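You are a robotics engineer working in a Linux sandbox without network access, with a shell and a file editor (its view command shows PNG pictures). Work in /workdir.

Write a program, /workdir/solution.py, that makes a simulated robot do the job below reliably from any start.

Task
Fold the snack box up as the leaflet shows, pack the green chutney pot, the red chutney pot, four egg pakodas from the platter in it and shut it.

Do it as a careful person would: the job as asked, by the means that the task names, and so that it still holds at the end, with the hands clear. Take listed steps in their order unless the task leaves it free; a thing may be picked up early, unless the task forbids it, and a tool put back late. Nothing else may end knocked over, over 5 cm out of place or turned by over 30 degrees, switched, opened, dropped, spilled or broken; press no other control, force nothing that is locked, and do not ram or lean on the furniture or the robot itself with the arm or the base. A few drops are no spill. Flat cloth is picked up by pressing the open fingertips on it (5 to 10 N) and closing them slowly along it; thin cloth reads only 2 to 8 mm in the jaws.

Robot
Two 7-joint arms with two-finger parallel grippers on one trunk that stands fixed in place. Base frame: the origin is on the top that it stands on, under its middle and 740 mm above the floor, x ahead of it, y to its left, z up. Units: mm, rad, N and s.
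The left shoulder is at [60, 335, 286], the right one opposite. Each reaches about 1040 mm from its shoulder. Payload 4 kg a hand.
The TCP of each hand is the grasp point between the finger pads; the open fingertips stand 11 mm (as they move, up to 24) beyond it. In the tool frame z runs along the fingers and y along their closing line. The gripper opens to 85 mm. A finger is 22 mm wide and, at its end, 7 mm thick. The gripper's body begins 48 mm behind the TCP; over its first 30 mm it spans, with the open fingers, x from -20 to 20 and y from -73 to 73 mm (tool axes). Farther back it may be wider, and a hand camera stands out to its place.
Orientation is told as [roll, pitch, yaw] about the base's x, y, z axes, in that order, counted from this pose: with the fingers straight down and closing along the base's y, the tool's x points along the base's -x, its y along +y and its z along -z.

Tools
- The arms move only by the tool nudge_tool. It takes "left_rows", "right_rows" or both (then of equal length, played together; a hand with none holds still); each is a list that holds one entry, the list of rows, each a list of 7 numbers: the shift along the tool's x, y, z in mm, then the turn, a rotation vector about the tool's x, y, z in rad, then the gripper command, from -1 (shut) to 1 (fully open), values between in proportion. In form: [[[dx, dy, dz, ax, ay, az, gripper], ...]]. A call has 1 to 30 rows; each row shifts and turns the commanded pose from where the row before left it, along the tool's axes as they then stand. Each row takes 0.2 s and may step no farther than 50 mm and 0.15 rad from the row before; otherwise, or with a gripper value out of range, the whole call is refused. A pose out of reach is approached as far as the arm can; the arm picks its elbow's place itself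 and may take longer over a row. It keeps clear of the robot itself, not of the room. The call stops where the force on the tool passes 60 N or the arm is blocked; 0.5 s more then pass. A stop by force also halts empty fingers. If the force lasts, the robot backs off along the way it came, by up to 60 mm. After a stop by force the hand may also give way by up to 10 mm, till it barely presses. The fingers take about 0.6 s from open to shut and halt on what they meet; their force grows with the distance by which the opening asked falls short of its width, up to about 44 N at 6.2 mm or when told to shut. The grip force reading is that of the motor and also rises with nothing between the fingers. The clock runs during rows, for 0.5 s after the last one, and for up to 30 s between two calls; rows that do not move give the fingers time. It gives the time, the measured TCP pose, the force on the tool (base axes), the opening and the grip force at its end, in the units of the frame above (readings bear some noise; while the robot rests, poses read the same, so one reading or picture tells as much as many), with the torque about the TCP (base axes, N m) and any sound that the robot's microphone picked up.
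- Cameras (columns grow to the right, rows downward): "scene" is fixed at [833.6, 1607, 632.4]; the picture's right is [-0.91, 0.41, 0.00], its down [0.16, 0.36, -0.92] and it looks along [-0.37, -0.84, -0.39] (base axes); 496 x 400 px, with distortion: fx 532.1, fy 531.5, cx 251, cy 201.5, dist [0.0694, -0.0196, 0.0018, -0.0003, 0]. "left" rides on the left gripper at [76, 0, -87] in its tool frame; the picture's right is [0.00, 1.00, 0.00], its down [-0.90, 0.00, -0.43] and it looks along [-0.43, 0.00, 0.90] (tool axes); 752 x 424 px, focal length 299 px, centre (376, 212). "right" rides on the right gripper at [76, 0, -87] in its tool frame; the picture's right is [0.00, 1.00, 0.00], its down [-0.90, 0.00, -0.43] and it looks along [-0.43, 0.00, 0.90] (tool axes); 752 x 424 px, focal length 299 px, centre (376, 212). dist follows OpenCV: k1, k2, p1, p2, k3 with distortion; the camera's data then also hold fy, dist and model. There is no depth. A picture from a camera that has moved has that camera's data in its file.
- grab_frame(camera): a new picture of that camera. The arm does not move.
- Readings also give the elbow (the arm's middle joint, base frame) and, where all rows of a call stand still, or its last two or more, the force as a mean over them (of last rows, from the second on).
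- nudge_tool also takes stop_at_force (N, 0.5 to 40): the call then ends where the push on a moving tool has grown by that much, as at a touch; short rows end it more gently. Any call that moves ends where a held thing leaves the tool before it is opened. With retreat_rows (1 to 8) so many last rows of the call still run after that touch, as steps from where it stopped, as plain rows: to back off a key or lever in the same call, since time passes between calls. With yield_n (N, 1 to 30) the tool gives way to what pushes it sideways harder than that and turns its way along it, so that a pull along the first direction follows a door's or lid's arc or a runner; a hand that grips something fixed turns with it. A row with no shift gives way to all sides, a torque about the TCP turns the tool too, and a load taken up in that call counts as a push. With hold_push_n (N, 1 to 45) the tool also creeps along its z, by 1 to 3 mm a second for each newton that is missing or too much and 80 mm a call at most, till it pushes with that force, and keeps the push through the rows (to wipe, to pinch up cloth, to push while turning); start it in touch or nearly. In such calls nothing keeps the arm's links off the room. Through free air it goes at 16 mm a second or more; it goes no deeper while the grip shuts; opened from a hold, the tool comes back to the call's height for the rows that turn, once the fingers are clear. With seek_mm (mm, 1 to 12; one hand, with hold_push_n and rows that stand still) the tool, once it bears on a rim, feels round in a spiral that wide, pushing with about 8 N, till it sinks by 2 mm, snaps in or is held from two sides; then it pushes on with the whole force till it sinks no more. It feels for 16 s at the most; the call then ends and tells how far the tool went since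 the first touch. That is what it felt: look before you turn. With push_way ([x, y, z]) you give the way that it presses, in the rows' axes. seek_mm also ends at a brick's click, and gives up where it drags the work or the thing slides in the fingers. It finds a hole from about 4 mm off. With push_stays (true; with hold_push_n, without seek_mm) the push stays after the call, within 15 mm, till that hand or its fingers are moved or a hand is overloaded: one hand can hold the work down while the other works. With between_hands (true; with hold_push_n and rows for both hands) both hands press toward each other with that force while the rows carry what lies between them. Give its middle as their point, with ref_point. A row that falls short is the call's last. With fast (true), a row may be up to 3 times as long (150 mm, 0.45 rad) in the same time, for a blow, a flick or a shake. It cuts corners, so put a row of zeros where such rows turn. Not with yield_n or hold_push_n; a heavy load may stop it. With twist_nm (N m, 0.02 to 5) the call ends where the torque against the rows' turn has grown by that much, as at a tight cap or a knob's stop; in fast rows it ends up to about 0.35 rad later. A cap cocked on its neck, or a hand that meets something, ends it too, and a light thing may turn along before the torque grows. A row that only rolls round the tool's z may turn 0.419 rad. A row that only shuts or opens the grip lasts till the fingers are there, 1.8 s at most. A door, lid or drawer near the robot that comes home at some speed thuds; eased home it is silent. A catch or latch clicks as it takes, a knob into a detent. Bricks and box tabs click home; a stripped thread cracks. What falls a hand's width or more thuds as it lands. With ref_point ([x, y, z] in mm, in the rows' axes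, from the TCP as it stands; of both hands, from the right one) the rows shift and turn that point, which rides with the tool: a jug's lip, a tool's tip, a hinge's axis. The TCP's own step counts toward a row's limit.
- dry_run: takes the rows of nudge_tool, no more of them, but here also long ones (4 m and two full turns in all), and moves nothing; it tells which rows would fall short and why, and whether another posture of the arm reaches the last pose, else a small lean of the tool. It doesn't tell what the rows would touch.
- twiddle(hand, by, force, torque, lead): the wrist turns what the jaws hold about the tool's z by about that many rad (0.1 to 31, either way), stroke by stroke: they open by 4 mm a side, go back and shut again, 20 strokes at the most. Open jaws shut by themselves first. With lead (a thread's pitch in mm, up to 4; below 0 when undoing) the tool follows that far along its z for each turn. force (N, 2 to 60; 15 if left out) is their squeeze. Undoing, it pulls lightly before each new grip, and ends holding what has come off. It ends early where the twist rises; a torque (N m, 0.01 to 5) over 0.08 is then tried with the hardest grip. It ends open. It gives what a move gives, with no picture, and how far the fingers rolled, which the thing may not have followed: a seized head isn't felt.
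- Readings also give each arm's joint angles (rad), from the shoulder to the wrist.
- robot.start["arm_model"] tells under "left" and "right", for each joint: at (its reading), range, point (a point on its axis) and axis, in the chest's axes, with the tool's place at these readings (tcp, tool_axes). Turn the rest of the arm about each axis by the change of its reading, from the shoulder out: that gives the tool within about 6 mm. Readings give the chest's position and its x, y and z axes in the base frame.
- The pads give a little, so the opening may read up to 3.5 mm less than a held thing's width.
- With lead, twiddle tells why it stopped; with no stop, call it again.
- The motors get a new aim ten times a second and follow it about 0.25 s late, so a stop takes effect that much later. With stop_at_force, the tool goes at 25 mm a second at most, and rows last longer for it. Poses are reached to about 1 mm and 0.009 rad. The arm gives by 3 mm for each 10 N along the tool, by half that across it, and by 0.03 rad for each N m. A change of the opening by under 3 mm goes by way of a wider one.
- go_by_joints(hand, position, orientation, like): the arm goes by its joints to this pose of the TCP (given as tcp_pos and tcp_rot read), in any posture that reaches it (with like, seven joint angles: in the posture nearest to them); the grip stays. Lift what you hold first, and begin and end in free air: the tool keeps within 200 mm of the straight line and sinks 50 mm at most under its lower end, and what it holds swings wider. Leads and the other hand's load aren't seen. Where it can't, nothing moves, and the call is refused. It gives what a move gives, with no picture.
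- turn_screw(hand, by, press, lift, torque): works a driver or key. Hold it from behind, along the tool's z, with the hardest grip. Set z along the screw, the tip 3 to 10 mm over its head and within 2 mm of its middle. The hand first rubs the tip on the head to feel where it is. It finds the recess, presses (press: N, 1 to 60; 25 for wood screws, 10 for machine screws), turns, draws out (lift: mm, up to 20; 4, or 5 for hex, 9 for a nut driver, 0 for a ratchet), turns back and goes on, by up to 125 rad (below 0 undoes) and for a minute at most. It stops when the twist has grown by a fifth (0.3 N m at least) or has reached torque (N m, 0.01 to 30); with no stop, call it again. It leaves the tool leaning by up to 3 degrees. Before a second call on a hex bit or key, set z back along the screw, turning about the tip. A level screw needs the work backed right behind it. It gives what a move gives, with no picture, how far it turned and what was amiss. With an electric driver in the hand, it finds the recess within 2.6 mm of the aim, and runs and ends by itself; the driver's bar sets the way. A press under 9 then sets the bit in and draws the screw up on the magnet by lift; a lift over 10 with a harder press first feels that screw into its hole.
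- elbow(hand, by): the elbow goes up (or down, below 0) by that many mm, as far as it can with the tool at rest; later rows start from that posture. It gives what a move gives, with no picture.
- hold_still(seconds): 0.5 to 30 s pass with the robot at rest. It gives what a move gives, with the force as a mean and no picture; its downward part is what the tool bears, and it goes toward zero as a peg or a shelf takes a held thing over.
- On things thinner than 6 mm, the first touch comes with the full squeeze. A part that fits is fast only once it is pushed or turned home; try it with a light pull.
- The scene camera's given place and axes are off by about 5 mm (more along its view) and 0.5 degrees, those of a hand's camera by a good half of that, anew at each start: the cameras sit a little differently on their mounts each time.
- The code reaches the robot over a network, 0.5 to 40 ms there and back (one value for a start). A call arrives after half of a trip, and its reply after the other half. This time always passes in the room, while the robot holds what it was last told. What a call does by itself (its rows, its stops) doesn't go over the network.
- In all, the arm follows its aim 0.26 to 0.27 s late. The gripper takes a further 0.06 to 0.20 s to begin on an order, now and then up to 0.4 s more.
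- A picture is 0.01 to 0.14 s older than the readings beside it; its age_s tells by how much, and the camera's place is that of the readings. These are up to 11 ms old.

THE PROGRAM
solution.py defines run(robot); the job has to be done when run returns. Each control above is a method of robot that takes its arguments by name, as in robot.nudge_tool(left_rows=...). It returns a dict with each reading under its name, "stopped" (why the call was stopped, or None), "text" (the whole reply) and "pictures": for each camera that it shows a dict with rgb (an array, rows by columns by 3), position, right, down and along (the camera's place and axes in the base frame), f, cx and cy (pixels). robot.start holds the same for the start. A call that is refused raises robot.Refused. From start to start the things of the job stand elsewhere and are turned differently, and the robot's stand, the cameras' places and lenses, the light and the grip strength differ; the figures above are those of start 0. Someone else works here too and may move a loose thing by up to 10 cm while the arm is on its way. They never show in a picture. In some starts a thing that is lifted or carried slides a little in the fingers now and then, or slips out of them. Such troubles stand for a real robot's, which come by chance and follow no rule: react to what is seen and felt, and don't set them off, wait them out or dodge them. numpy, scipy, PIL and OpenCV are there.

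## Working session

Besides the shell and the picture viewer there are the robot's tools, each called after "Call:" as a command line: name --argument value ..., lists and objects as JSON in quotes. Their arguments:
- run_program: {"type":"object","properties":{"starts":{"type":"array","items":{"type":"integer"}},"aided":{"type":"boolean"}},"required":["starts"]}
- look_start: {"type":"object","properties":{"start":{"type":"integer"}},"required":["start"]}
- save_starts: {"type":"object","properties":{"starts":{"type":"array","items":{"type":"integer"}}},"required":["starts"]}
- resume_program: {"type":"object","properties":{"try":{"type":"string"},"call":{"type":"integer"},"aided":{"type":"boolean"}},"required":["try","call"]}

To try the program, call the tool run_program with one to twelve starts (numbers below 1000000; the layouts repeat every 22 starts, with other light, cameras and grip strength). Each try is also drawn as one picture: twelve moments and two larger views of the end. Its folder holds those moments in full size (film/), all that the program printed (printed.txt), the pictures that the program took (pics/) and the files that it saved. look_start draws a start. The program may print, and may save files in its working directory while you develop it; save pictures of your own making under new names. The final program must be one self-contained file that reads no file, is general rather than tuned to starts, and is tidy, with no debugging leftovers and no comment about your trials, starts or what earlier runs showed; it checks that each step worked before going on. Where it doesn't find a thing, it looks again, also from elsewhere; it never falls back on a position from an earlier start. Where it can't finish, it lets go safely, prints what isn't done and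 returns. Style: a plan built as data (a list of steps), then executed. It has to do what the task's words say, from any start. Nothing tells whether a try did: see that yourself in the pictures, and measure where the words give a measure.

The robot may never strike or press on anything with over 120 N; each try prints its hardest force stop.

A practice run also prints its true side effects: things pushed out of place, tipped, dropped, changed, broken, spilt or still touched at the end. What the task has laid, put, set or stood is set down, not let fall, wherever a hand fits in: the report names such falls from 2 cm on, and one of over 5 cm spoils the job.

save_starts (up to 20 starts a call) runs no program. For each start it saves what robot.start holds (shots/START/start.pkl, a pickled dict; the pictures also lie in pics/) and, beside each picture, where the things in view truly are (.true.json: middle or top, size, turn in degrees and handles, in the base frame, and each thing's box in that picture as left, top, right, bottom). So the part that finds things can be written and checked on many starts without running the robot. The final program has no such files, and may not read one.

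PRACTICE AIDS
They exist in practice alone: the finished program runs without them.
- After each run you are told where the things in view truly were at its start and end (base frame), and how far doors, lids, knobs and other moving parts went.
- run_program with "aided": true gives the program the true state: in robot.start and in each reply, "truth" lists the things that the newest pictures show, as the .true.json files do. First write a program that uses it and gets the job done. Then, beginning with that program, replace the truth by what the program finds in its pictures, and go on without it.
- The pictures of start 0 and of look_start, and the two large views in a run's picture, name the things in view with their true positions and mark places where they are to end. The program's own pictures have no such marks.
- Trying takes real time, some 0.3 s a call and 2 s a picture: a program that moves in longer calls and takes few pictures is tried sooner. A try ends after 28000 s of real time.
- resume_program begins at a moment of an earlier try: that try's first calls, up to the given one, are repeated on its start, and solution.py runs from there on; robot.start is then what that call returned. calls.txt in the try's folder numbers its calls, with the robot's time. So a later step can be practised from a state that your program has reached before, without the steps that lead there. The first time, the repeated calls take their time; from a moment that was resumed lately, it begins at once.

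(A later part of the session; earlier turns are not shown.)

Call:
run_program --starts '[45,67,53,75,44,24,47,29,32,33,34,37]' --aided true

```text
start 45: the program ran to its end; ended at 1106 s after 679 calls; force stops 0; side effects: none; picture: runs/082_start45/film.png
truly, at the start (base frame, mm): snack box middle [163.0, 113.0, 2.0], turned -6.0 degrees; green chutney pot middle [50.0, -228.0, 26.0], turned 91.0 degrees; red chutney pot middle [49.0, -150.0, 26.0], turned 91.0 degrees; egg pakoda middle [133.0, -149.0, 25.0], turned 121.0 degrees; egg pakoda middle [134.0, -227.0, 25.0], turned 51.0 degrees; egg pakoda middle [209.0, -148.0, 25.0], turned -19.0 degrees; egg pakoda middle [210.0, -226.0, 25.0], turned -89.0 degrees; snack box right front ear middle [263.0, -16.0, 2.0], turned to -0.0 degrees (shut 90.0, open 0.0); snack box right side middle [276.0, 101.0, 2.0], turned to 0.0 degrees (shut 90.0, open 0.0); snack box front wall middle [151.0, -5.0, 2.0], turned to -0.0 degrees (shut 90.0, open 0.0); snack box wall top middle [148.0, -35.0, 2.0], turned to -0.0 degrees (shut 90.0, open 0.0); snack box inner wall middle [145.0, -64.0, 2.0], turned to -0.0 degrees (shut 90.0, open 0.0); snack box right back ear middle [288.0, 218.0, 2.0], turned to 0.0 degrees (shut 90.0, open 0.0); platter middle [128.0, -188.0, 6.0], turned 91.0 degrees; snack box back wall middle [175.0, 230.0, 2.0], turned to -0.0 degrees (shut 90.0, open 0.0); snack box left front ear middle [39.0, 8.0, 2.0], turned to -0.0 degrees (shut 90.0, open 0.0)
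truly, at the end (base frame, mm): snack box wall top middle [213.0, -70.0, 55.0], turned to 81.4 degrees (shut 90.0, open 0.0); snack box lid middle [225.0, 23.0, 53.0], turned to 90.8 degrees (shut 90.0, open 0.0); snack box lid flap middle [214.0, -63.0, 30.0], turned to 89.4 degrees (shut 90.0, open 0.0); snack box inner wall middle [213.0, -66.0, 29.0], turned to 97.7 degrees (shut 90.0, open 0.0); snack box front wall middle [213.0, -73.0, 28.0], turned to 89.5 degrees (shut 90.0, open 0.0); snack box right lid wing middle [307.0, 9.0, 32.0], turned to 89.3 degrees (shut 90.0, open 0.0); snack box left lid wing middle [143.0, 31.0, 32.0], turned to 88.0 degrees (shut 90.0, open 0.0); snack box right side middle [311.0, 6.0, 28.0], turned to 89.3 degrees (shut 90.0, open 0.0); snack box left side middle [139.0, 29.0, 28.0], turned to 89.3 degrees (shut 90.0, open 0.0); snack box back wall middle [237.0, 109.0, 28.0], turned to 90.0 degrees (shut 90.0, open 0.0); platter middle [128.0, -188.0, 6.0], turned 91.0 degrees
truly, parts that move: snack box right front ear turns from 90 (shut) to 0 (open) degrees: -0 at the start, -68.2 to 141.4 on the way, 89.8 at the end; snack box right side turns from 90 (shut) to 0 (open) degrees: 0 at the start, 0 to 157.7 on the way, 89.3 at the end; snack box front wall turns from 90 (shut) to 0 (open) degrees: -0 at the start, -0 to 93 on the way, 89.5 at the end; snack box wall top turns from 90 (shut) to 0 (open) degrees: -0 at the start, -0 to 93 on the way, 81.4 at the end; snack box inner wall turns from 90 (shut) to 0 (open) degrees: -0 at the start, -0 to 144 on the way, 97.7 at the end; snack box right back ear turns from 90 (shut) to 0 (open) degrees: 0 at the start, -68.1 to 142.3 on the way, 84.4 at the end; snack box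 back wall turns from 90 (shut) to 0 (open) degrees: -0 at the start, -2.9 to 90.5 on the way, 90 at the end; snack box left front ear turns from 90 (shut) to 0 (open) degrees: -0 at the start, -72.9 to 141 on the way, 89.6 at the end
get set: the fingers have missed the card
get set: the fingers have missed the card
get set: the fingers have missed the card
get set: the fingers have missed the card
raise the back wall: the hands have no room there
The box is folded, packed and shut.
@40 cal :  | @59 recover:  | @79 recover:  | @98 recover:  | @117 recover:  | @132 move 242,164,-91:  | @152 lw: lw94 lfe-41 lbe-39 | @164 move 147,124,-74:  | @182 rw: rfe-39 rbe-35 rw92 | @193 move 227,222,-103:  | @213 rfe: rfe81 | @233 lfe: lfe85/80 e5 | @252 iw: rw87 iw75 | @272 fw: lw83/88 fw55 | @293 fw: lw89 lfe90/83 rfe90 iw95/87 fw90 wt85/92 | @308 move 228,17,-93:  | @333 rbe: rbe80 | @353 lbe: lbe83 | @365 move 229,159,-93:  e3 | @390 lf: lf56/0 | @410 lwg: lwg85 | @432 move 229,343,94:  | @458 rwg: rwg89 e4 | @484 move 246,102,-93:  | @492 recover:  | @507 move 222,19,-99:  | @523 bw: bw32 | @550 p:  | @567 p:  | @585 p:  | @607 p:  e6 | @625 p:  | @643 p:  e7 | @679 l: lbe90/84 rbe90/84 lf90 lwg90 l91 bw90/34 [t1106, 1944s]

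start 67: the program ran to its end; ended at 594 s after 430 calls; force stops 0; side effects: wj box on the floor; picture: runs/082_start67/film.png
truly, at the start (base frame, mm): snack box middle [163.0, 113.0, 2.0], turned -6.0 degrees; green chutney pot middle [50.0, -228.0, 26.0], turned 91.0 degrees; red chutney pot middle [49.0, -150.0, 26.0], turned 91.0 degrees; egg pakoda middle [133.0, -149.0, 25.0], turned 121.0 degrees; egg pakoda middle [134.0, -227.0, 25.0], turned 51.0 degrees; egg pakoda middle [209.0, -148.0, 25.0], turned -19.0 degrees; egg pakoda middle [210.0, -226.0, 25.0], turned -89.0 degrees; snack box right side middle [276.0, 101.0, 2.0], turned to 0.0 degrees (shut 90.0, open 0.0)
truly, at the end (base frame, mm): snack box middle [406.0, 36.0, -738.0], turned -70.0 degrees; green chutney pot middle [50.0, -228.0, 26.0], turned 91.0 degrees; snack box inside top [407.0, 37.0, -737.0], turned -70.0 degrees; red chutney pot middle [49.0, -150.0, 26.0], turned 91.0 degrees; egg pakoda middle [133.0, -149.0, 25.0], turned 121.0 degrees; egg pakoda middle [134.0, -227.0, 25.0], turned 51.0 degrees; egg pakoda middle [209.0, -148.0, 25.0], turned -19.0 degrees; egg pakoda middle [210.0, -226.0, 25.0], turned -89.0 degrees; platter middle [128.0, -188.0, 6.0], turned 91.0 degrees; snack box leaflet middle [-177.0, 175.0, 133.0], turned 94.0 degrees
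truly, parts that move: snack box right side turns from 90 (shut) to 0 (open) degrees: 0 at the start, 0 to 0.3 on the way, 0.3 at the end; snack box right back ear turns from 90 (shut) to 0 (open) degrees: 0 at the start, 0 to 0.2 on the way, 0.2 at the end; snack box back wall turns from 90 (shut) to 0 (open) degrees: -0 at the start, -1.2 to -0 on the way, -1.2 at the end; snack box right lid wing turns from 90 (shut) to 0 (open) degrees: 0 at the start, 0 to 0 on the way, 0 at the end; snack box lid turns from 90 (shut) to 0 (open) degrees: 0 at the start, -2.2 to 0 on the way, -2.2 at the end; snack box front wall turns from 90 (shut) to 0 (open) degrees: -0 at the start, -0 to 0.3 on the way, 0.1 at the end; snack box left back ear turns from 90 (shut) to 0 (open) degrees: 0 at the start, 0 to 0 on the way, -0 at the end; snack box left side turns from 90 (shut) to 0 (open) degrees: 0 at the start, 0 to 0.4 on the way, 0.4 at the end
raise the left wall: the hands have no room there
get set: the arm stopped: stopped in row 7 (right hand): the held thing left the tool; the commanded pose is now the measured one
get set: the arm stopped: stopped in row 4 (right hand): the held thing left the tool; the commanded pose is now the measured one
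get set: the arm stopped: stopped in row 4 (right hand): the held thing left the tool; the commanded pose is now the measured one
get set: the box is not to be seen
get set: the box is not to be seen
get set: the box is not to be seen
get set: the box is not to be seen
get set: the box is not to be seen
get set: the box is not to be seen
get set: the box is not to be seen
get set: the box is not to be seen
get set: the box is not to be seen
Stopped, since too many attempts have failed. Not done: raise the left wall; raise the right wall; turn the left front ear in; turn the right front ear in; crease the inner wall; raise the front wall; roll the inner wall down till its tabs click; turn the left back ear in; turn the right back ear in; crease the left wing; crease the right wing; crease the lid's flap; raise the back wall; pack the green chutney pot; pack the red chutney pot; pack egg pakoda 1 of 4; pack egg pakoda 2 of 4; pack egg pakoda 3 of 4; pack egg pakoda 4 of 4; shut the lid with its flaps inside
@36 cal 6:  | @36 move 164,112,-96:  | @42 recover: lfe6/-0 | @92 recover:  | @118 recover:  [t594, 1040s]

start 53: the program ran to its end; ended at 394 s after 155 calls; force stops 0; side effects: none; picture: runs/082_start53/film.png
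truly, at the start (base frame, mm): snack box middle [77.0, -162.0, 2.0], turned -175.0 degrees; green chutney pot middle [194.0, 191.0, 26.0], turned -99.0 degrees; snack box inside top [77.0, -164.0, 3.0], turned -175.0 degrees; red chutney pot middle [182.0, 113.0, 26.0], turned -99.0 degrees; egg pakoda middle [24.0, 137.0, 25.0], turned 151.0 degrees; egg pakoda middle [99.0, 126.0, 25.0], turned -69.0 degrees; egg pakoda middle [36.0, 214.0, 25.0], turned 81.0 degrees; egg pakoda middle [111.0, 203.0, 25.0], turned -139.0 degrees; snack box leaflet middle [404.0, -194.0, 133.0], turned -103.0 degrees; snack box left front ear middle [179.0, -35.0, 2.0], turned to -0.0 degrees (shut 90.0, open 0.0); snack box left side middle [189.0, -153.0, 2.0], turned to 0.0 degrees (shut 90.0, open 0.0); platter middle [111.0, 164.0, 6.0], turned -99.0 degrees; snack box wall top middle [64.0, -15.0, 2.0], turned to -0.0 degrees (shut 90.0, open 0.0); snack box inner wall middle [61.0, 15.0, 2.0], turned to -0.0 degrees (shut 90.0, open 0.0); snack box front wall middle [66.0, -44.0, 2.0], turned to -0.0 degrees (shut 90.0, open 0.0)
truly, at the end (base frame, mm): snack box middle [113.0, -164.0, 2.0], turned 153.0 degrees; snack box inside top [112.0, -165.0, 3.0], turned 153.0 degrees; red chutney pot middle [182.0, 113.0, 26.0], turned -99.0 degrees; egg pakoda middle [24.0, 137.0, 25.0], turned 151.0 degrees; egg pakoda middle [99.0, 126.0, 25.0], turned -69.0 degrees; egg pakoda middle [36.0, 214.0, 25.0], turned 81.0 degrees; egg pakoda middle [111.0, 203.0, 25.0], turned -139.0 degrees; snack box left side middle [189.0, -203.0, 28.0], turned to 93.0 degrees (shut 90.0, open 0.0); snack box left back ear middle [152.0, -310.0, 29.0], turned to -36.6 degrees (shut 90.0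, open 0.0); snack box back wall middle [58.0, -269.0, 2.0], turned to 0.0 degrees (shut 90.0, open 0.0); snack box right side middle [13.0, -111.0, 2.0], turned to 0.3 degrees (shut 90.0, open 0.0); snack box left front ear middle [256.0, -112.0, 29.0], turned to -37.3 degrees (shut 90.0, open 0.0); snack box right back ear middle [-41.0, -216.0, 2.0], turned to 0.1 degrees (shut 90.0, open 0.0); snack box front wall middle [168.0, -59.0, 2.0], turned to 0.3 degrees (shut 90.0, open 0.0); snack box left lid wing middle [96.0, -419.0, 2.0], turned to 0.1 degrees (shut 90.0, open 0.0); snack box leaflet middle [405.0, -195.0, 133.0], turned -103.0 degrees
truly, parts that move: snack box left front ear turns from 90 (shut) to 0 (open) degrees: -0 at the start, -69.5 to 0.1 on the way, -37.3 at the end; snack box left side turns from 90 (shut) to 0 (open) degrees: 0 at the start, 0 to 159.4 on the way, 93 at the end; snack box wall top turns from 90 (shut) to 0 (open) degrees: -0 at the start, -0 to -0 on the way, -0 at the end; snack box inner wall turns from 90 (shut) to 0 (open) degrees: -0 at the start, -0 to -0 on the way, -0 at the end; snack box front wall turns from 90 (shut) to 0 (open) degrees: -0 at the start, -0 to 0.8 on the way, 0.3 at the end; snack box left back ear turns from 90 (shut) to 0 (open) degrees: 0 at the start, -72.1 to 0.1 on the way, -36.6 at the end; snack box right front ear turns from 90 (shut) to 0 (open) degrees: -0 at the start, -0 to 0.3 on the way, 0.3 at the end; snack box right side turns from 90 (shut) to 0 (open) degrees: 0 at the start, 0 to 0.3 on the way, 0.3 at the end
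raise the right wall: the hands have no room there
raise the right wall: the hands have no room there
raise the right wall: the hands have no room there
raise the right wall: the hands have no room there
raise the right wall: the hands have no room there
raise the right wall: the hands have no room there
raise the right wall: the hands have no room there
raise the right wall: the hands have no room there
raise the right wall: the hands have no room there
raise the right wall: the hands have no room there
raise the right wall: the hands have no room there
raise the right wall: the hands have no room there
raise the right wall: the hands have no room there
Stopped, since too many attempts have failed. Not done: raise the right wall; turn the left front ear in; turn the right front ear in; crease the inner wall; raise the front wall; roll the inner wall down till its tabs click; turn the left back ear in; turn the right back ear in; crease the left wing; crease the right wing; crease the lid's flap; raise the back wall; pack the green chutney pot; pack the red chutney pot; pack egg pakoda 1 of 4; pack egg pakoda 2 of 4; pack egg pakoda 3 of 4; pack egg pakoda 4 of 4; shut the lid with its flaps inside
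@33 cal 3 4:  | @48 move 116,-165,61:  | @75 lw: lw92 lfe-38 lbe-36 | @75 move 111,-163,62:  | @81 recover:  | @81 move 111,-163,62:  | @86 recover:  | @86 move 112,-163,62:  | @91 recover:  e4 | @91 move 111,-162,62:  e4 | @101 recover:  e4 | @101 move 111,-163,62:  e4 | @107 recover:  | @107 move 112,-163,62:  | @113 recover:  | @113 move 112,-162,62:  | @118 recover:  | @118 move 112,-162,62:  | @124 recover:  | @124 move 112,-162,62:  | @129 recover:  e3 | @129 move 112,-162,62:  e3 | @138 recover:  | @138 move 112,-162,62:  | @144 recover:  | @144 move 112,-162,62:  | @152 recover:  | @152 move 112,-163,62:  [t394, 1019s]

start 75: the program ran to its end; ended at 1323 s after 572 calls; force stops 0; side effects: none; picture: runs/082_start75/film.png
truly, at the start (base frame, mm): snack box middle [77.0, -162.0, 2.0], turned -175.0 degrees; green chutney pot middle [194.0, 191.0, 26.0], turned -99.0 degrees; snack box inside top [77.0, -164.0, 3.0], turned -175.0 degrees; red chutney pot middle [182.0, 113.0, 26.0], turned -99.0 degrees; egg pakoda middle [24.0, 137.0, 25.0], turned 151.0 degrees; egg pakoda middle [99.0, 126.0, 25.0], turned -69.0 degrees; egg pakoda middle [36.0, 214.0, 25.0], turned 81.0 degrees; egg pakoda middle [111.0, 203.0, 25.0], turned -139.0 degrees; snack box leaflet middle [404.0, -194.0, 133.0], turned -103.0 degrees; snack box left front ear middle [179.0, -35.0, 2.0], turned to -0.0 degrees (shut 90.0, open 0.0); snack box left side middle [189.0, -153.0, 2.0], turned to 0.0 degrees (shut 90.0, open 0.0); platter middle [111.0, 164.0, 6.0], turned -99.0 degrees; snack box inner wall middle [61.0, 15.0, 2.0], turned to -0.0 degrees (shut 90.0, open 0.0); snack box wall top middle [64.0, -15.0, 2.0], turned to -0.0 degrees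 (shut 90.0, open 0.0); snack box front wall middle [66.0, -44.0, 2.0], turned to -0.0 degrees (shut 90.0, open 0.0); snack box left back ear middle [199.0, -270.0, 2.0], turned to 0.0 degrees (shut 90.0, open 0.0)
truly, at the end (base frame, mm): snack box middle [-95.0, -248.0, 2.0], turned -65.0 degrees; green chutney pot middle [194.0, 191.0, 26.0], turned -99.0 degrees; snack box inside top [-94.0, -248.0, 3.0], turned -65.0 degrees; red chutney pot middle [182.0, 113.0, 26.0], turned -99.0 degrees; egg pakoda middle [24.0, 137.0, 25.0], turned 151.0 degrees; egg pakoda middle [99.0, 126.0, 25.0], turned -69.0 degrees; egg pakoda middle [36.0, 214.0, 25.0], turned 81.0 degrees; egg pakoda middle [111.0, 203.0, 25.0], turned -139.0 degrees; snack box left back ear middle [-36.0, -158.0, 28.0], turned to 83.1 degrees (shut 90.0, open 0.0); snack box left side middle [-132.0, -170.0, 28.0], turned to 89.8 degrees (shut 90.0, open 0.0); snack box wall top middle [-176.0, -285.0, 55.0], turned to 87.6 degrees (shut 90.0, open 0.0); snack box right back ear middle [13.0, -262.0, 28.0], turned to 80.7 degrees (shut 90.0, open 0.0); snack box right side middle [-59.0, -327.0, 28.0], turned to 89.5 degrees (shut 90.0, open 0.0); snack box inner wall middle [-172.0, -284.0, 29.0], turned to 91.6 degrees (shut 90.0, open 0.0); snack box front wall middle [-179.0, -287.0, 28.0], turned to 89.5 degrees (shut 90.0, open 0.0); snack box back wall middle [12.0, -199.0, 2.0], turned to -0.1 degrees (shut 90.0, open 0.0)
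truly, parts that move: snack box left front ear turns from 90 (shut) to 0 (open) degrees: -0 at the start, -70.4 to 141.9 on the way, 89.6 at the end; snack box left side turns from 90 (shut) to 0 (open) degrees: 0 at the start, 0 to 158.8 on the way, 89.8 at the end; snack box inner wall turns from 90 (shut) to 0 (open) degrees: -0 at the start, -0 to 152.3 on the way, 91.6 at the end; snack box wall top turns from 90 (shut) to 0 (open) degrees: -0 at the start, -1.9 to 89.6 on the way, 87.6 at the end; snack box front wall turns from 90 (shut) to 0 (open) degrees: -0 at the start, -0 to 90.6 on the way, 89.5 at the end; snack box left back ear turns from 90 (shut) to 0 (open) degrees: 0 at the start, -70.5 to 142.6 on the way, 83.1 at the end; snack box right side turns from 90 (shut) to 0 (open) degrees: 0 at the start, 0 to 160.7 on the way, 89.5 at the end; snack box right front ear turns from 90 (shut) to 0 (open) degrees: -0 at the start, -76.5 to 141.6 on the way, 89.6 at the end
crease the inner wall: there is no free way for the hands
crease the inner wall: there is no free way for the hands
crease the inner wall: there is no free way for the hands
raise the front wall: there is no free way for the hands
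get set: the arm stopped: a pose is out of reach
crease the right wing: there is no free way for the hands
get set: there is no free way for the hands
get set: there is no free way for the hands
get set: there is no free way for the hands
get set: there is no free way for the hands
get set: there is no free way for the hands
get set: there is no free way for the hands
get set: there is no free way for the hands
get set: there is no free way for the hands
get set: there is no free way for the hands
get set: there is no free way for the hands
get set: there is no free way for the hands
get set: there is no free way for the hands
get set: there is no free way for the hands
Stopped, since too many attempts have failed. Not done: raise the back wall; pack the green chutney pot; pack the red chutney pot; pack egg pakoda 1 of 4; pack egg pakoda 2 of 4; pack egg pakoda 3 of 4; pack egg pakoda 4 of 4; shut the lid with its flaps inside
@31 cal 5 0:  | @42 move 115,-165,61:  | @65 lw: lfe-38 lbe-37 lw93 | @75 move 150,-204,67:  | @102 rw: rfe-43 rbe-42/0 rw96 | @102 move 152,-204,67:  | @127 rfe: rfe81 rw89 | @143 move 37,-163,78:  | @166 lfe: lfe81 | @181 move 181,-162,73:  | @187 recover: iw7/-0 | @192 recover:  | @197 recover:  | @222 iw: iw77 | @227 recover:  | @245 fw: lw85 fw50 | @277 fw: lfe90 rfe90/84 iw95 fw90 wt85 | @290 move 191,-64,60:  | @315 rbe: rbe81 | @331 move 212,-85,60:  | @359 lbe: lbe83 | @383 recover:  | @390 recover:  | @409 move -105,-146,180:  | @444 lf: lf49 | @465 lwg: lwg86 | @486 rwg: rwg87 | @513 recover:  | @519 recover:  | @525 recover:  | @530 recover:  | @535 recover:  | @540 recover:  | @545 recover:  | @550 recover:  | @555 recover:  | @560 recover:  | @565 recover:  | @570 recover:  [t1323, 2310s]

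start 44: the program ran to its end; ended at 1022 s after 625 calls; force stops 0; side effects: none; picture: runs/082_start44/film.png
truly, at the start (base frame, mm): snack box middle [215.0, 420.0, 2.0], turned 130.0 degrees; green chutney pot middle [513.0, 670.0, 26.0], turned 56.0 degrees; snack box inside top [214.0, 418.0, 3.0], turned 130.0 degrees; red chutney pot middle [557.0, 735.0, 26.0], turned 56.0 degrees; egg pakoda middle [583.0, 623.0, 25.0], turned 16.0 degrees; egg pakoda middle [646.0, 581.0, 25.0], turned -124.0 degrees; egg pakoda middle [626.0, 688.0, 25.0], turned 86.0 degrees; egg pakoda middle [689.0, 646.0, 25.0], turned -54.0 degrees; snack box left front ear middle [378.0, 408.0, 2.0], turned to -0.0 degrees (shut 90.0, open 0.0); snack box inner wall middle [351.0, 533.0, 2.0], turned to -0.0 degrees (shut 90.0, open 0.0); snack box wall top middle [329.0, 514.0, 2.0], turned to -0.0 degrees (shut 90.0, open 0.0); snack box front wall middle [306.0, 495.0, 2.0], turned to -0.0 degrees (shut 90.0, open 0.0); snack box left side middle [287.0, 333.0, 2.0], turned to 0.0 degrees (shut 90.0, open 0.0); snack box right front ear middle [233.0, 582.0, 2.0], turned to -0.0 degrees (shut 90.0, open 0.0); snack box leaflet middle [343.0, 121.0, 133.0], turned -140.0 degrees; platter middle [600.0, 659.0, 6.0], turned 56.0 degrees
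truly, at the end (base frame, mm): snack box inside top [283.0, 320.0, 3.0], turned -50.0 degrees; snack box wall top middle [214.0, 263.0, 55.0], turned to 80.4 degrees (shut 90.0, open 0.0); snack box lid middle [286.0, 322.0, 52.0], turned to 91.6 degrees (shut 90.0, open 0.0); snack box inner wall middle [217.0, 265.0, 30.0], turned to 98.7 degrees (shut 90.0, open 0.0); snack box lid flap middle [220.0, 267.0, 28.0], turned to 88.5 degrees (shut 90.0, open 0.0); snack box front wall middle [211.0, 260.0, 28.0], turned to 89.5 degrees (shut 90.0, open 0.0); snack box left lid wing middle [232.0, 383.0, 32.0], turned to 93.5 degrees (shut 90.0, open 0.0); snack box left side middle [227.0, 386.0, 28.0], turned to 89.4 degrees (shut 90.0, open 0.0); snack box right lid wing middle [337.0, 257.0, 32.0], turned to 88.0 degrees (shut 90.0, open 0.0); snack box right side middle [337.0, 252.0, 28.0], turned to 89.5 degrees (shut 90.0, open 0.0); snack box back wall middle [353.0, 378.0, 28.0], turned to 89.7 degrees (shut 90.0, open 0.0); snack box leaflet middle [345.0, 111.0, 133.0], turned -142.0 degrees; platter middle [605.0, 662.0, 6.0], turned 58.0 degrees
truly, parts that move: snack box left front ear turns from 90 (shut) to 0 (open) degrees: -0 at the start, -76 to 141.9 on the way, 89.9 at the end; snack box inner wall turns from 90 (shut) to 0 (open) degrees: -0 at the start, -0 to 150.8 on the way, 98.7 at the end; snack box wall top turns from 90 (shut) to 0 (open) degrees: -0 at the start, -0.1 to 88.8 on the way, 80.4 at the end; snack box front wall turns from 90 (shut) to 0 (open) degrees: -0 at the start, -0 to 92 on the way, 89.5 at the end; snack box left side turns from 90 (shut) to 0 (open) degrees: 0 at the start, 0 to 160.2 on the way, 89.4 at the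 end; snack box right front ear turns from 90 (shut) to 0 (open) degrees: -0 at the start, -75.9 to 141.8 on the way, 89.6 at the end; snack box left back ear turns from 90 (shut) to 0 (open) degrees: 0 at the start, -76 to 142.2 on the way, 89.6 at the end; snack box left lid wing turns from 90 (shut) to 0 (open) degrees: 0 at the start, 0 to 157.7 on the way, 93.5 at the end
#157 t289 nudg6 | R -26,0,9 F0,-0,1 w49 g1 de8 stopped in row 6 (right hand): the arm was blocked
#227 t404 nudg6 | R 85,-42,65 F-1,-1,0 w0 g20 de15 stopped in row 6 (right hand): the arm was blocked
#228 t407 nudg6 | R 85,-43,65 F-1,-0,1 w0 g20 de17 stopped in row 6 (right hand): the arm was blocked
#343 t605 nudg6 | R -205,24,9 F-0,1,2 w49 g0 de8 stopped in row 6 (right hand): the arm was blocked
#344 t608 nudg6 | R -205,24,9 F0,1,2 w48 g0 de4 stopped in row 6 (right hand): the arm was blocked
#365 t642 nudg6 | R -231,24,11 F-0,-0,2 w50 g1 de3 stopped in row 6 (right hand): the arm was blocked
#366 t645 nudg6 | R -231,24,11 F1,1,2 w49 g0 de6 stopped in row 6 (right hand): the arm was blocked
#399 t705 nudg6 | R -204,-26,11 F1,0,2 w50 g0 de33 stopped in row 6 (right hand): the arm was blocked
#400 t708 nudg6 | R -204,-26,11 F-0,0,2 w49 g1 de53 stopped in row 6 (right hand): the arm was blocked
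#401 t710 nudg6 | R -205,-27,11 F1,1,4 w48 g1 de86 stopped in row 6 (right hand): the arm was blocked
#402 t712 nudg6 | R -205,-27,12 F-0,0,2 w48 g0 de79 stopped in row 6 (right hand): the arm was blocked
#403 t714 nudg6 | R -204,-27,12 F2,1,3 w49 g0 de61 stopped in row 6 (right hand): the arm was blocked
crease the right wing: the holding hand finds nothing to press on
#414 t730 nudg6 | R -204,-26,11 F1,0,4 w41 g0 de6 stopped in row 6 (right hand): the arm was blocked
#415 t733 nudg6 | R -204,-26,11 F1,0,2 w49 g0 de17 stopped in row 6 (right hand): the arm was blocked
#416 t735 nudg6 | R -204,-26,11 F1,0,3 w49 g0 de33 stopped in row 6 (right hand): the arm was blocked
pack the red chutney pot: the food is not where it was
The box is folded, packed and shut.
@34 cal 5:  | @57 lw: lfe-42 lbe-42 lw95 | @84 rw: rfe-39 rbe-34/-39 rw94 | @98 move 441,416,3: rw88 | @123 lfe: lfe83 lw89 | @149 rfe: rfe79 | @172 iw: iw83 | @196 fw: fw51 | @215 move 435,446,-2: rfe87 | @239 fw: lfe90 iw95/90 fw90 wt85 | @254 move 496,421,4:  | @277 rbe: rbe82/-38 | @309 move 230,398,-165:  | @337 lbe: lbe80 | @355 lf: lf54 | @378 lwg: lwg91 | @390 move 283,325,-142:  | @408 recover:  | @429 rwg: rwg87/1 | @448 bw: bw35/-0 | @468 p:  e4 | @478 recover:  | @499 p:  | @521 p:  e5 | @543 p:  e5 | @564 p:  e4 | @587 p:  e7 | @625 l: lbe90/84 rbe90/85 lf90 bw90 l91 [t1022, 1725s]

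start 24: the program ran to its end; ended at 1085 s after 672 calls; force stops 2, the hardest at 60 N; side effects: none; picture: runs/082_start24/film.png
truly, at the start (base frame, mm): snack box middle [239.0, 388.0, 2.0], turned 148.0 degrees; green chutney pot middle [627.0, 566.0, 26.0], turned -151.0 degrees; snack box inside top [238.0, 387.0, 3.0], turned 148.0 degrees; red chutney pot middle [558.0, 528.0, 26.0], turned -151.0 degrees; egg pakoda middle [549.0, 705.0, 25.0], turned 29.0 degrees; egg pakoda middle [481.0, 667.0, 25.0], turned 99.0 degrees; egg pakoda middle [518.0, 601.0, 25.0], turned -121.0 degrees; egg pakoda middle [586.0, 639.0, 25.0], turned 169.0 degrees; snack box inner wall middle [333.0, 539.0, 2.0], turned to -0.0 degrees (shut 90.0, open 0.0); platter middle [555.0, 615.0, 6.0], turned -151.0 degrees; snack box wall top middle [317.0, 514.0, 2.0], turned to -0.0 degrees (shut 90.0, open 0.0); snack box front wall middle [301.0, 489.0, 2.0], turned to -0.0 degrees (shut 90.0, open 0.0); snack box left front ear middle [397.0, 428.0, 2.0], turned to -0.0 degrees (shut 90.0, open 0.0); snack box right front ear middle [205.0, 548.0, 2.0], turned to -0.0 degrees (shut 90.0, open 0.0); snack box left side middle [335.0, 328.0, 2.0], turned to 0.0 degrees (shut 90.0, open 0.0); snack box right side middle [143.0, 448.0, 2.0], turned to 0.0 degrees (shut 90.0, open 0.0)
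truly, at the end (base frame, mm): snack box inside top [339.0, 468.0, 3.0], turned 8.0 degrees; snack box lid middle [338.0, 471.0, 52.0], turned to 91.8 degrees (shut 90.0, open 0.0); snack box wall top middle [351.0, 378.0, 55.0], turned to 75.1 degrees (shut 90.0, open 0.0); snack box right lid wing middle [421.0, 480.0, 32.0], turned to 88.0 degrees (shut 90.0, open 0.0); snack box right side middle [425.0, 478.0, 28.0], turned to 89.5 degrees (shut 90.0, open 0.0); snack box inner wall middle [351.0, 382.0, 30.0], turned to 103.9 degrees (shut 90.0, open 0.0); snack box lid flap middle [350.0, 386.0, 28.0], turned to 88.4 degrees (shut 90.0, open 0.0); snack box leaflet middle [452.0, 168.0, 133.0], turned -122.0 degrees; snack box front wall middle [352.0, 375.0, 28.0], turned to 89.7 degrees (shut 90.0, open 0.0); snack box back wall middle [327.0, 557.0, 28.0], turned to 89.6 degrees (shut 90.0, open 0.0); snack box left lid wing middle [257.0, 457.0, 32.0], turned to 89.4 degrees (shut 90.0, open 0.0); snack box left side middle [253.0, 454.0, 28.0], turned to 89.4 degrees (shut 90.0, open 0.0); platter middle [555.0, 615.0, 6.0], turned -151.0 degrees
truly, parts that move: snack box inner wall turns from 90 (shut) to 0 (open) degrees: -0 at the start, -0 to 151.7 on the way, 103.9 at the end; snack box wall top turns from 90 (shut) to 0 (open) degrees: -0 at the start, -0 to 83.3 on the way, 75.1 at the end; snack box front wall turns from 90 (shut) to 0 (open) degrees: -0 at the start, -0 to 91.2 on the way, 89.7 at the end; snack box left front ear turns from 90 (shut) to 0 (open) degrees: -0 at the start, -36.8 to 141.9 on the way, 89.9 at the end; snack box right front ear turns from 90 (shut) to 0 (open) degrees: -0 at the start, -78.9 to 141.6 on the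 way, 89.6 at the end; snack box left side turns from 90 (shut) to 0 (open) degrees: 0 at the start, 0 to 150.4 on the way, 89.4 at the end; snack box right side turns from 90 (shut) to 0 (open) degrees: 0 at the start, 0 to 161.6 on the way, 89.5 at the end; snack box left lid wing turns from 90 (shut) to 0 (open) degrees: 0 at the start, 0 to 150.9 on the way, 89.4 at the end
raise the left wall: the hands have no room there
raise the left wall: the left wall stands at 2 degrees
#132 t249 nudg7 | L 24,28,5 F-0,0,6 w50 g0 de46 | R 50,-146,3 F1,0,1 w0 g15 de8 stopped in row 7 (left hand): the force on the tool passed its limit at 60 N (the readings are from after the 
raise the left wall: the arm stopped: stopped in row 7 (left hand): the force on the tool passed its limit at 60 N (the readings are from after the stop); the commanded pose is now the measured one
#144 t262 nudg7 | L 26,30,6 F-1,1,6 w50 g0 de6 | R 50,-145,3 F1,1,2 w0 g15 de7 stopped in row 7 (left hand): the force on the tool passed its limit at 60 N (the readings are from after the 
raise the left wall: the arm stopped: stopped in row 7 (left hand): the force on the tool passed its limit at 60 N (the readings are from after the stop); the commanded pose is now the measured one
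#382 t674 nudg6 | R -177,-2,9 F1,1,3 w50 g0 de10 stopped in row 6 (right hand): the arm was blocked
#402 t707 nudg6 | R -204,-23,9 F0,1,1 w50 g1 de21 stopped in row 6 (right hand): the arm was blocked
#403 t709 nudg6 | R -205,-24,9 F1,-1,2 w50 g1 de25 stopped in row 6 (right hand): the arm was blocked
#404 t711 nudg6 | R -205,-24,9 F2,0,2 w50 g0 de31 stopped in row 6 (right hand): the arm was blocked
#423 t747 nudg6 | R -205,1,11 F1,-0,2 w50 g0 de31 stopped in row 6 (right hand): the arm was blocked
#424 t749 nudg6 | R -205,2,11 F0,-0,2 w50 g0 de33 stopped in row 6 (right hand): the arm was blocked
crease the left wing: the left wing stands at 10 degrees
#446 t787 nudg6 | R -203,1,11 F2,1,3 w50 g0 de14 stopped in row 6 (right hand): the arm was blocked
The box is folded, packed and shut.
@34 cal 2:  | @55 move 225,384,2:  | @78 rw: rw95 rfe-45 rbe-44 | @92 move 226,442,-39: rw88 | @99 recover:  | @125 recover:  | @137 recover:  | @149 recover:  | @168 lw: lw89 lbe-21/0 lfe-17 | @193 rfe: rfe81 | @213 lfe: lfe82 | @236 iw: iw83 | @257 fw: lw83 fw53 | @279 fw: rfe90 lw88 lfe90 iw95 fw90 wt85 | @296 move 258,281,-109:  | @322 rbe: rbe82 | @338 move 293,405,59:  e3 | @359 lbe: lbe81 | @373 move 275,295,-103:  | @395 lf: lf56 | @417 rwg: rwg86/0 | @439 recover: lwg8/1 | @457 lwg: lwg88/11 | @473 bw: bw33/-0 | @492 move 342,467,-80:  | @520 p:  | @541 p:  | @562 p:  e3 | @586 p:  | @609 p:  e7 | @632 p:  e4 | @672 l: rbe90 lbe90/84 lf90 bw90/30 l91 [t1085, 1865s]

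start 47: the program ran to its end; ended at 873 s after 536 calls; force stops 0; side effects: none; picture: runs/082_start47/film.png
truly, at the start (base frame, mm): snack box middle [247.0, 432.0, 2.0], turned 161.0 degrees; green chutney pot middle [433.0, 700.0, 26.0], turned 19.0 degrees; snack box inside top [247.0, 430.0, 3.0], turned 161.0 degrees; red chutney pot middle [506.0, 726.0, 26.0], turned 19.0 degrees; egg pakoda middle [534.0, 647.0, 25.0], turned 49.0 degrees; egg pakoda middle [461.0, 621.0, 25.0], turned -21.0 degrees; egg pakoda middle [560.0, 576.0, 25.0], turned -91.0 degrees; egg pakoda middle [486.0, 550.0, 25.0], turned -161.0 degrees; snack box right front ear middle [179.0, 580.0, 2.0], turned to -0.0 degrees (shut 90.0, open 0.0); snack box leaflet middle [353.0, 54.0, 133.0], turned -139.0 degrees; snack box inner wall middle [306.0, 600.0, 2.0], turned to 0.0 degrees (shut 90.0, open 0.0); snack box wall top middle [296.0, 572.0, 2.0], turned to -0.0 degrees (shut 90.0, open 0.0); snack box front wall middle [286.0, 544.0, 2.0], turned to -0.0 degrees (shut 90.0, open 0.0); snack box right side middle [141.0, 469.0, 2.0], turned to -0.0 degrees (shut 90.0, open 0.0); snack box left front ear middle [393.0, 506.0, 2.0], turned to -0.0 degrees (shut 90.0, open 0.0)
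truly, at the end (base frame, mm): snack box inside top [274.0, 492.0, 3.0], turned 15.0 degrees; snack box lid middle [273.0, 495.0, 52.0], turned to 92.2 degrees (shut 90.0, open 0.0); snack box wall top middle [297.0, 404.0, 55.0], turned to 77.5 degrees (shut 90.0, open 0.0); snack box right lid wing middle [353.0, 513.0, 31.0], turned to 90.1 degrees (shut 90.0, open 0.0); snack box right side middle [358.0, 512.0, 28.0], turned to 89.5 degrees (shut 90.0, open 0.0); snack box inner wall middle [296.0, 408.0, 30.0], turned to 101.5 degrees (shut 90.0, open 0.0); snack box lid flap middle [295.0, 411.0, 27.0], turned to 88.0 degrees (shut 90.0, open 0.0); snack box front wall middle [298.0, 401.0, 28.0], turned to 89.6 degrees (shut 90.0, open 0.0); snack box right back ear middle [307.0, 590.0, 28.0], turned to 89.6 degrees (shut 90.0, open 0.0); snack box back wall middle [251.0, 579.0, 28.0], turned to 89.7 degrees (shut 90.0, open 0.0); snack box left lid wing middle [194.0, 471.0, 31.0], turned to 88.0 degrees (shut 90.0, open 0.0); snack box left side middle [191.0, 468.0, 28.0], turned to 89.5 degrees (shut 90.0, open 0.0); snack box leaflet middle [353.0, 54.0, 133.0], turned -139.0 degrees; platter middle [496.0, 640.0, 6.0], turned 20.0 degrees
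truly, parts that move: snack box right front ear turns from 90 (shut) to 0 (open) degrees: -0 at the start, -67.9 to 150.2 on the way, 89.9 at the end; snack box inner wall turns from 90 (shut) to 0 (open) degrees: 0 at the start, 0 to 151.4 on the way, 101.5 at the end; snack box wall top turns from 90 (shut) to 0 (open) degrees: -0 at the start, -0.1 to 80.6 on the way, 77.5 at the end; snack box front wall turns from 90 (shut) to 0 (open) degrees: -0 at the start, -0 to 95.4 on the way, 89.6 at the end; snack box right side turns from 90 (shut) to 0 (open) degrees: -0 at the start, -0 to 159.6 on the way, 89.5 at the end; snack box left front ear turns from 90 (shut) to 0 (open) degrees: -0 at the start, -73.1 to 145.5 on the way, 89.9 at the end; snack box left lid wing turns from 90 (shut) to 0 (open) degrees: 0 at the start, 0 to 149.5 on the way, 88 at the end; snack box lid turns from 90 (shut) to 0 (open) degrees: 0 at the start, -9.5 to 92.2 on the way, 92.2 at the end
#349 t632 nudg6 | R -0,1,9 F1,-1,3 w50 g1 de3 stopped in row 6 (right hand): the arm was blocked
The box is folded, packed and shut.
@29 cal 6:  | @44 move 237,350,2:  | @62 lw: lw94 lfe-41 lbe-40 | @83 rw: rw95 rfe-37 rbe-40 | @96 move 260,432,-46:  | @119 lfe: lw86 lfe82 | @141 rfe: lw81 rw88 rfe83 | @162 iw: iw84 | @186 fw: fw56/0 | @207 fw: lw88 lfe90 rfe90 iw95/100 fw90 wt85/79 | @223 move 477,359,-9:  | @248 rbe: rbe81 | @271 lbe: lbe82 | @290 lwg: lwg87 | @311 rwg: rwg89/1 | @329 lf: lf53/0 | @341 move 276,497,-75:  | @360 bw: bw34/-0 | @382 p:  e7 | @406 p:  | @427 p:  e3 | @450 p:  | @474 p:  e5 | @496 p:  e6 | @536 l: lbe90/84 rbe90 lf90 bw90/34 l91 [t872, 1485s]

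start 29: the program ran to its end; ended at 913 s after 566 calls; force stops 0; side effects: none; picture: runs/082_start29/film.png
truly, at the start (base frame, mm): snack box middle [262.0, 332.0, 2.0], turned 128.0 degrees; green chutney pot middle [675.0, 574.0, 26.0], turned -59.0 degrees; snack box inside top [260.0, 331.0, 3.0], turned 128.0 degrees; red chutney pot middle [715.0, 507.0, 26.0], turned -59.0 degrees; egg pakoda middle [578.0, 425.0, 25.0], turned -169.0 degrees; egg pakoda middle [603.0, 531.0, 25.0], turned -99.0 degrees; egg pakoda middle [643.0, 464.0, 25.0], turned -29.0 degrees; egg pakoda middle [538.0, 492.0, 25.0], turned 121.0 degrees; snack box inner wall middle [401.0, 442.0, 2.0], turned to -0.0 degrees (shut 90.0, open 0.0); snack box wall top middle [378.0, 423.0, 2.0], turned to -0.0 degrees (shut 90.0, open 0.0); platter middle [628.0, 501.0, 6.0], turned -59.0 degrees; snack box front wall middle [355.0, 405.0, 2.0], turned to -0.0 degrees (shut 90.0, open 0.0); snack box right front ear middle [284.0, 493.0, 2.0], turned to -0.0 degrees (shut 90.0, open 0.0); snack box left front ear middle [424.0, 316.0, 2.0], turned to -0.0 degrees (shut 90.0, open 0.0); snack box leaflet middle [377.0, 100.0, 133.0], turned -138.0 degrees
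truly, at the end (base frame, mm): snack box middle [345.0, 503.0, 2.0], turned 2.0 degrees; snack box inside top [345.0, 505.0, 3.0], turned 2.0 degrees; snack box lid middle [345.0, 509.0, 51.0], turned to 92.5 degrees (shut 90.0, open 0.0); snack box right lid wing middle [427.0, 508.0, 30.0], turned to 89.3 degrees (shut 90.0, open 0.0); snack box right side middle [432.0, 506.0, 28.0], turned to 89.5 degrees (shut 90.0, open 0.0); snack box wall top middle [348.0, 415.0, 55.0], turned to 78.3 degrees (shut 90.0, open 0.0); snack box right back ear middle [400.0, 593.0, 28.0], turned to 89.6 degrees (shut 90.0, open 0.0); snack box inner wall middle [348.0, 419.0, 30.0], turned to 100.8 degrees (shut 90.0, open 0.0); snack box back wall middle [343.0, 595.0, 28.0], turned to 89.6 degrees (shut 90.0, open 0.0); snack box lid flap middle [348.0, 422.0, 26.0], turned to 87.6 degrees (shut 90.0, open 0.0); snack box leaflet middle [377.0, 100.0, 133.0], turned -138.0 degrees; snack box front wall middle [348.0, 412.0, 28.0], turned to 89.6 degrees (shut 90.0, open 0.0); snack box left lid wing middle [263.0, 504.0, 30.0], turned to 88.0 degrees (shut 90.0, open 0.0); snack box left side middle [259.0, 501.0, 28.0], turned to 89.5 degrees (shut 90.0, open 0.0); platter middle [628.0, 501.0, 6.0], turned -59.0 degrees
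truly, parts that move: snack box inner wall turns from 90 (shut) to 0 (open) degrees: -0 at the start, -0 to 146.8 on the way, 100.8 at the end; snack box wall top turns from 90 (shut) to 0 (open) degrees: -0 at the start, -0 to 81 on the way, 78.3 at the end; snack box front wall turns from 90 (shut) to 0 (open) degrees: -0 at the start, -0 to 98.8 on the way, 89.6 at the end; snack box right front ear turns from 90 (shut) to 0 (open) degrees: -0 at the start, -68.5 to 150.2 on the way, 89.6 at the end; snack box left front ear turns from 90 (shut) to 0 (open) degrees: -0 at the start, -47.4 to 148.6 on the way, 89.7 at the end; snack box left back ear turns from 90 (shut) to 0 (open) degrees: 0 at the start, -29.3 to 142.5 on the way, 84.3 at the end; snack box left lid wing turns from 90 (shut) to 0 (open) degrees: 0 at the start, 0 to 147.8 on the way, 88 at the end; snack box left side turns from 90 (shut) to 0 (open) degrees: 0 at the start, 0 to 153.6 on the way, 89.5 at the end
#352 t615 nudg6 | R -231,26,9 F1,1,3 w50 g0 de4 stopped in row 6 (right hand): the arm was blocked
The box is folded, packed and shut.
@31 cal 3 2:  | @46 move 239,429,-36:  | @70 rw: rw92 rfe-37 rbe-36 | @80 move 236,441,-43:  | @109 lw: lw91 lfe-24 lbe-29 | @135 lfe: lfe83 | @158 rfe: rfe82 | @176 iw: iw74 | @202 fw: rw78 lw77/88 fw58/0 | @226 fw: rw89/78 rfe90 lw88 lfe90 iw95/100 fw90 wt85/80 | @241 move 260,294,-110:  | @267 rbe: rbe81 | @280 move 283,295,28:  | @303 lbe: lbe83 | @317 move 221,252,-122:  | @338 lf: lf57/0 | @366 lwg: lwg87 | @389 rwg: rwg89 | @403 bw: bw35 | @416 move 348,505,-87:  | @434 p:  | @452 p:  e4 | @470 p:  | @489 p:  | @508 p:  e7 | @528 p:  | @566 l: rbe90 lbe90/84 lf90 l91 bw90 [t913, 1613s]

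start 32: the program ran to its end; ended at 1066 s after 637 calls; force stops 0; side effects: none; picture: runs/082_start32/film.png
truly, at the start (base frame, mm): snack box middle [219.0, 415.0, 2.0], turned 147.0 degrees; green chutney pot middle [506.0, 503.0, 26.0], turned 111.0 degrees; snack box inside top [218.0, 413.0, 3.0], turned 147.0 degrees; red chutney pot middle [478.0, 576.0, 26.0], turned 111.0 degrees; egg pakoda middle [556.0, 606.0, 25.0], turned 141.0 degrees; egg pakoda middle [585.0, 534.0, 25.0], turned 71.0 degrees; egg pakoda middle [656.0, 561.0, 25.0], turned -69.0 degrees; egg pakoda middle [627.0, 634.0, 25.0], turned 1.0 degrees; snack box wall top middle [299.0, 539.0, 2.0], turned to -0.0 degrees (shut 90.0, open 0.0); snack box inner wall middle [315.0, 564.0, 2.0], turned to -0.0 degrees (shut 90.0, open 0.0); snack box front wall middle [283.0, 514.0, 2.0], turned to -0.0 degrees (shut 90.0, open 0.0); snack box left front ear middle [378.0, 452.0, 2.0], turned to -0.0 degrees (shut 90.0, open 0.0); snack box left side middle [314.0, 353.0, 2.0], turned to -0.0 degrees (shut 90.0, open 0.0); snack box right front ear middle [188.0, 575.0, 2.0], turned to -0.0 degrees (shut 90.0, open 0.0); snack box right side middle [124.0, 476.0, 2.0], turned to -0.0 degrees (shut 90.0, open 0.0); platter middle [565.0, 568.0, 6.0], turned 111.0 degrees
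truly, at the end (base frame, mm): snack box inside top [290.0, 502.0, 3.0], turned -15.0 degrees; snack box leaflet middle [374.0, 97.0, 133.0], turned -139.0 degrees; snack box lid middle [291.0, 507.0, 51.0], turned to 93.4 degrees (shut 90.0, open 0.0); snack box right lid wing middle [370.0, 483.0, 30.0], turned to 89.0 degrees (shut 90.0, open 0.0); snack box right side middle [373.0, 478.0, 28.0], turned to 89.8 degrees (shut 90.0, open 0.0); snack box wall top middle [266.0, 415.0, 55.0], turned to 83.1 degrees (shut 90.0, open 0.0); snack box back wall middle [313.0, 590.0, 28.0], turned to 88.8 degrees (shut 90.0, open 0.0); snack box inner wall middle [267.0, 419.0, 29.0], turned to 96.0 degrees (shut 90.0, open 0.0); snack box lid flap middle [268.0, 423.0, 26.0], turned to 86.6 degrees (shut 90.0, open 0.0); snack box front wall middle [265.0, 412.0, 28.0], turned to 89.5 degrees (shut 90.0, open 0.0); snack box left lid wing middle [210.0, 525.0, 30.0], turned to 88.2 degrees (shut 90.0, open 0.0); snack box left side middle [206.0, 523.0, 28.0], turned to 89.9 degrees (shut 90.0, open 0.0); platter middle [565.0, 568.0, 6.0], turned 111.0 degrees
truly, parts that move: snack box wall top turns from 90 (shut) to 0 (open) degrees: -0 at the start, -1.8 to 89.3 on the way, 83.1 at the end; snack box inner wall turns from 90 (shut) to 0 (open) degrees: -0 at the start, -0 to 154.8 on the way, 96 at the end; snack box front wall turns from 90 (shut) to 0 (open) degrees: -0 at the start, -0 to 93.5 on the way, 89.5 at the end; snack box left front ear turns from 90 (shut) to 0 (open) degrees: -0 at the start, -78.9 to 141.1 on the way, 89.6 at the end; snack box left side turns from 90 (shut) to 0 (open) degrees: -0 at the start, -0 to 161.1 on the way, 89.9 at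 the end; snack box right front ear turns from 90 (shut) to 0 (open) degrees: -0 at the start, -72.7 to 142 on the way, 89.6 at the end; snack box right side turns from 90 (shut) to 0 (open) degrees: -0 at the start, -0.1 to 159.2 on the way, 89.8 at the end; snack box left back ear turns from 90 (shut) to 0 (open) degrees: 0 at the start, -78.9 to 169 on the way, 98.9 at the end
get set: the fingers have missed the card
get set: the fingers have missed the card
get set: the fingers have missed the card
crease the right wing: the right wing stands at 15 degrees
#422 t767 nudg6 | R -256,2,11 F1,-0,2 w50 g0 de6 stopped in row 6 (right hand): the arm was blocked (hand on something outside)
#423 t770 nudg6 | R -257,2,11 F0,-0,3 w50 g0 de7 stopped in row 6 (right hand): the arm was blocked
pack egg pakoda 2 of 4: the arm stopped: stopped in row 3 (left hand): the held thing left the tool; the commanded pose is now the measured one
The box is folded, packed and shut.
@34 cal 5:  | @48 recover:  | @60 recover:  | @72 recover:  | @84 move 220,354,0:  | @101 rw: rw94 rfe-40 rbe-38 | @125 lw: lfe-46 lbe-44/0 lw96 | @138 move 287,436,-54:  | @160 lfe: lfe82 lw87 | @183 rfe: rw88 rfe82 | @197 move 282,330,23:  | @214 iw: iw80 | @234 fw: rw83 lw81 fw55 | @260 fw: rw88/84 rfe90/84 lfe90 lw89 iw95/91 fw90 wt85 | @276 move 305,492,-85:  | @304 lbe: lbe101 | @328 rbe: rbe81 | @343 move 231,267,-110:  | @363 lf: lf57 | @389 recover: rwg15 | @411 rwg: rwg88 | @434 lwg: lwg87/0 | @449 bw: bw37 | @464 move 286,502,-105:  | @481 p:  | @498 p:  e4 | @517 p:  e6 | @536 recover:  | @557 p:  e5 | @577 p:  e3 | @598 p:  e5 | @637 l: rbe90 lbe90/99 lf90 l91 bw90 [t1066, 1746s]

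start 33: the program ran to its end; ended at 956 s after 575 calls; force stops 0; side effects: none; picture: runs/082_start33/film.png
truly, at the start (base frame, mm): snack box middle [233.0, 423.0, 2.0], turned 145.0 degrees; green chutney pot middle [483.0, 702.0, 26.0], turned 31.0 degrees; red chutney pot middle [549.0, 742.0, 26.0], turned 31.0 degrees; egg pakoda middle [593.0, 670.0, 25.0], turned 61.0 degrees; egg pakoda middle [526.0, 630.0, 25.0], turned -9.0 degrees; egg pakoda middle [632.0, 605.0, 25.0], turned -79.0 degrees; egg pakoda middle [566.0, 565.0, 25.0], turned -149.0 degrees; snack box inner wall middle [334.0, 570.0, 2.0], turned to -0.0 degrees (shut 90.0, open 0.0); platter middle [557.0, 655.0, 6.0], turned 31.0 degrees; snack box wall top middle [317.0, 545.0, 2.0], turned to -0.0 degrees (shut 90.0, open 0.0); snack box left front ear middle [392.0, 456.0, 2.0], turned to -0.0 degrees (shut 90.0, open 0.0); snack box front wall middle [300.0, 521.0, 2.0], turned to -0.0 degrees (shut 90.0, open 0.0); snack box right front ear middle [206.0, 584.0, 2.0], turned to -0.0 degrees (shut 90.0, open 0.0); snack box left side middle [326.0, 359.0, 2.0], turned to 0.0 degrees (shut 90.0, open 0.0); snack box right side middle [139.0, 488.0, 2.0], turned to 0.0 degrees (shut 90.0, open 0.0); snack box leaflet middle [468.0, 139.0, 133.0], turned -151.0 degrees
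truly, at the end (base frame, mm): snack box middle [314.0, 479.0, 2.0], turned 61.0 degrees; snack box lid middle [310.0, 482.0, 54.0], turned to 90.7 degrees (shut 90.0, open 0.0); snack box right lid wing middle [353.0, 552.0, 33.0], turned to 88.3 degrees (shut 90.0, open 0.0); snack box leaflet middle [468.0, 138.0, 133.0], turned -151.0 degrees; snack box right side middle [357.0, 555.0, 28.0], turned to 89.3 degrees (shut 90.0, open 0.0); snack box wall top middle [391.0, 436.0, 55.0], turned to 77.0 degrees (shut 90.0, open 0.0); snack box lid flap middle [385.0, 439.0, 31.0], turned to 89.4 degrees (shut 90.0, open 0.0); snack box inner wall middle [388.0, 438.0, 30.0], turned to 102.1 degrees (shut 90.0, open 0.0); snack box back wall middle [234.0, 524.0, 28.0], turned to 89.8 degrees (shut 90.0, open 0.0); snack box front wall middle [394.0, 434.0, 28.0], turned to 89.6 degrees (shut 90.0, open 0.0); snack box left lid wing middle [273.0, 409.0, 33.0], turned to 92.2 degrees (shut 90.0, open 0.0); snack box left side middle [272.0, 403.0, 28.0], turned to 89.3 degrees (shut 90.0, open 0.0); platter middle [557.0, 655.0, 6.0], turned 31.0 degrees
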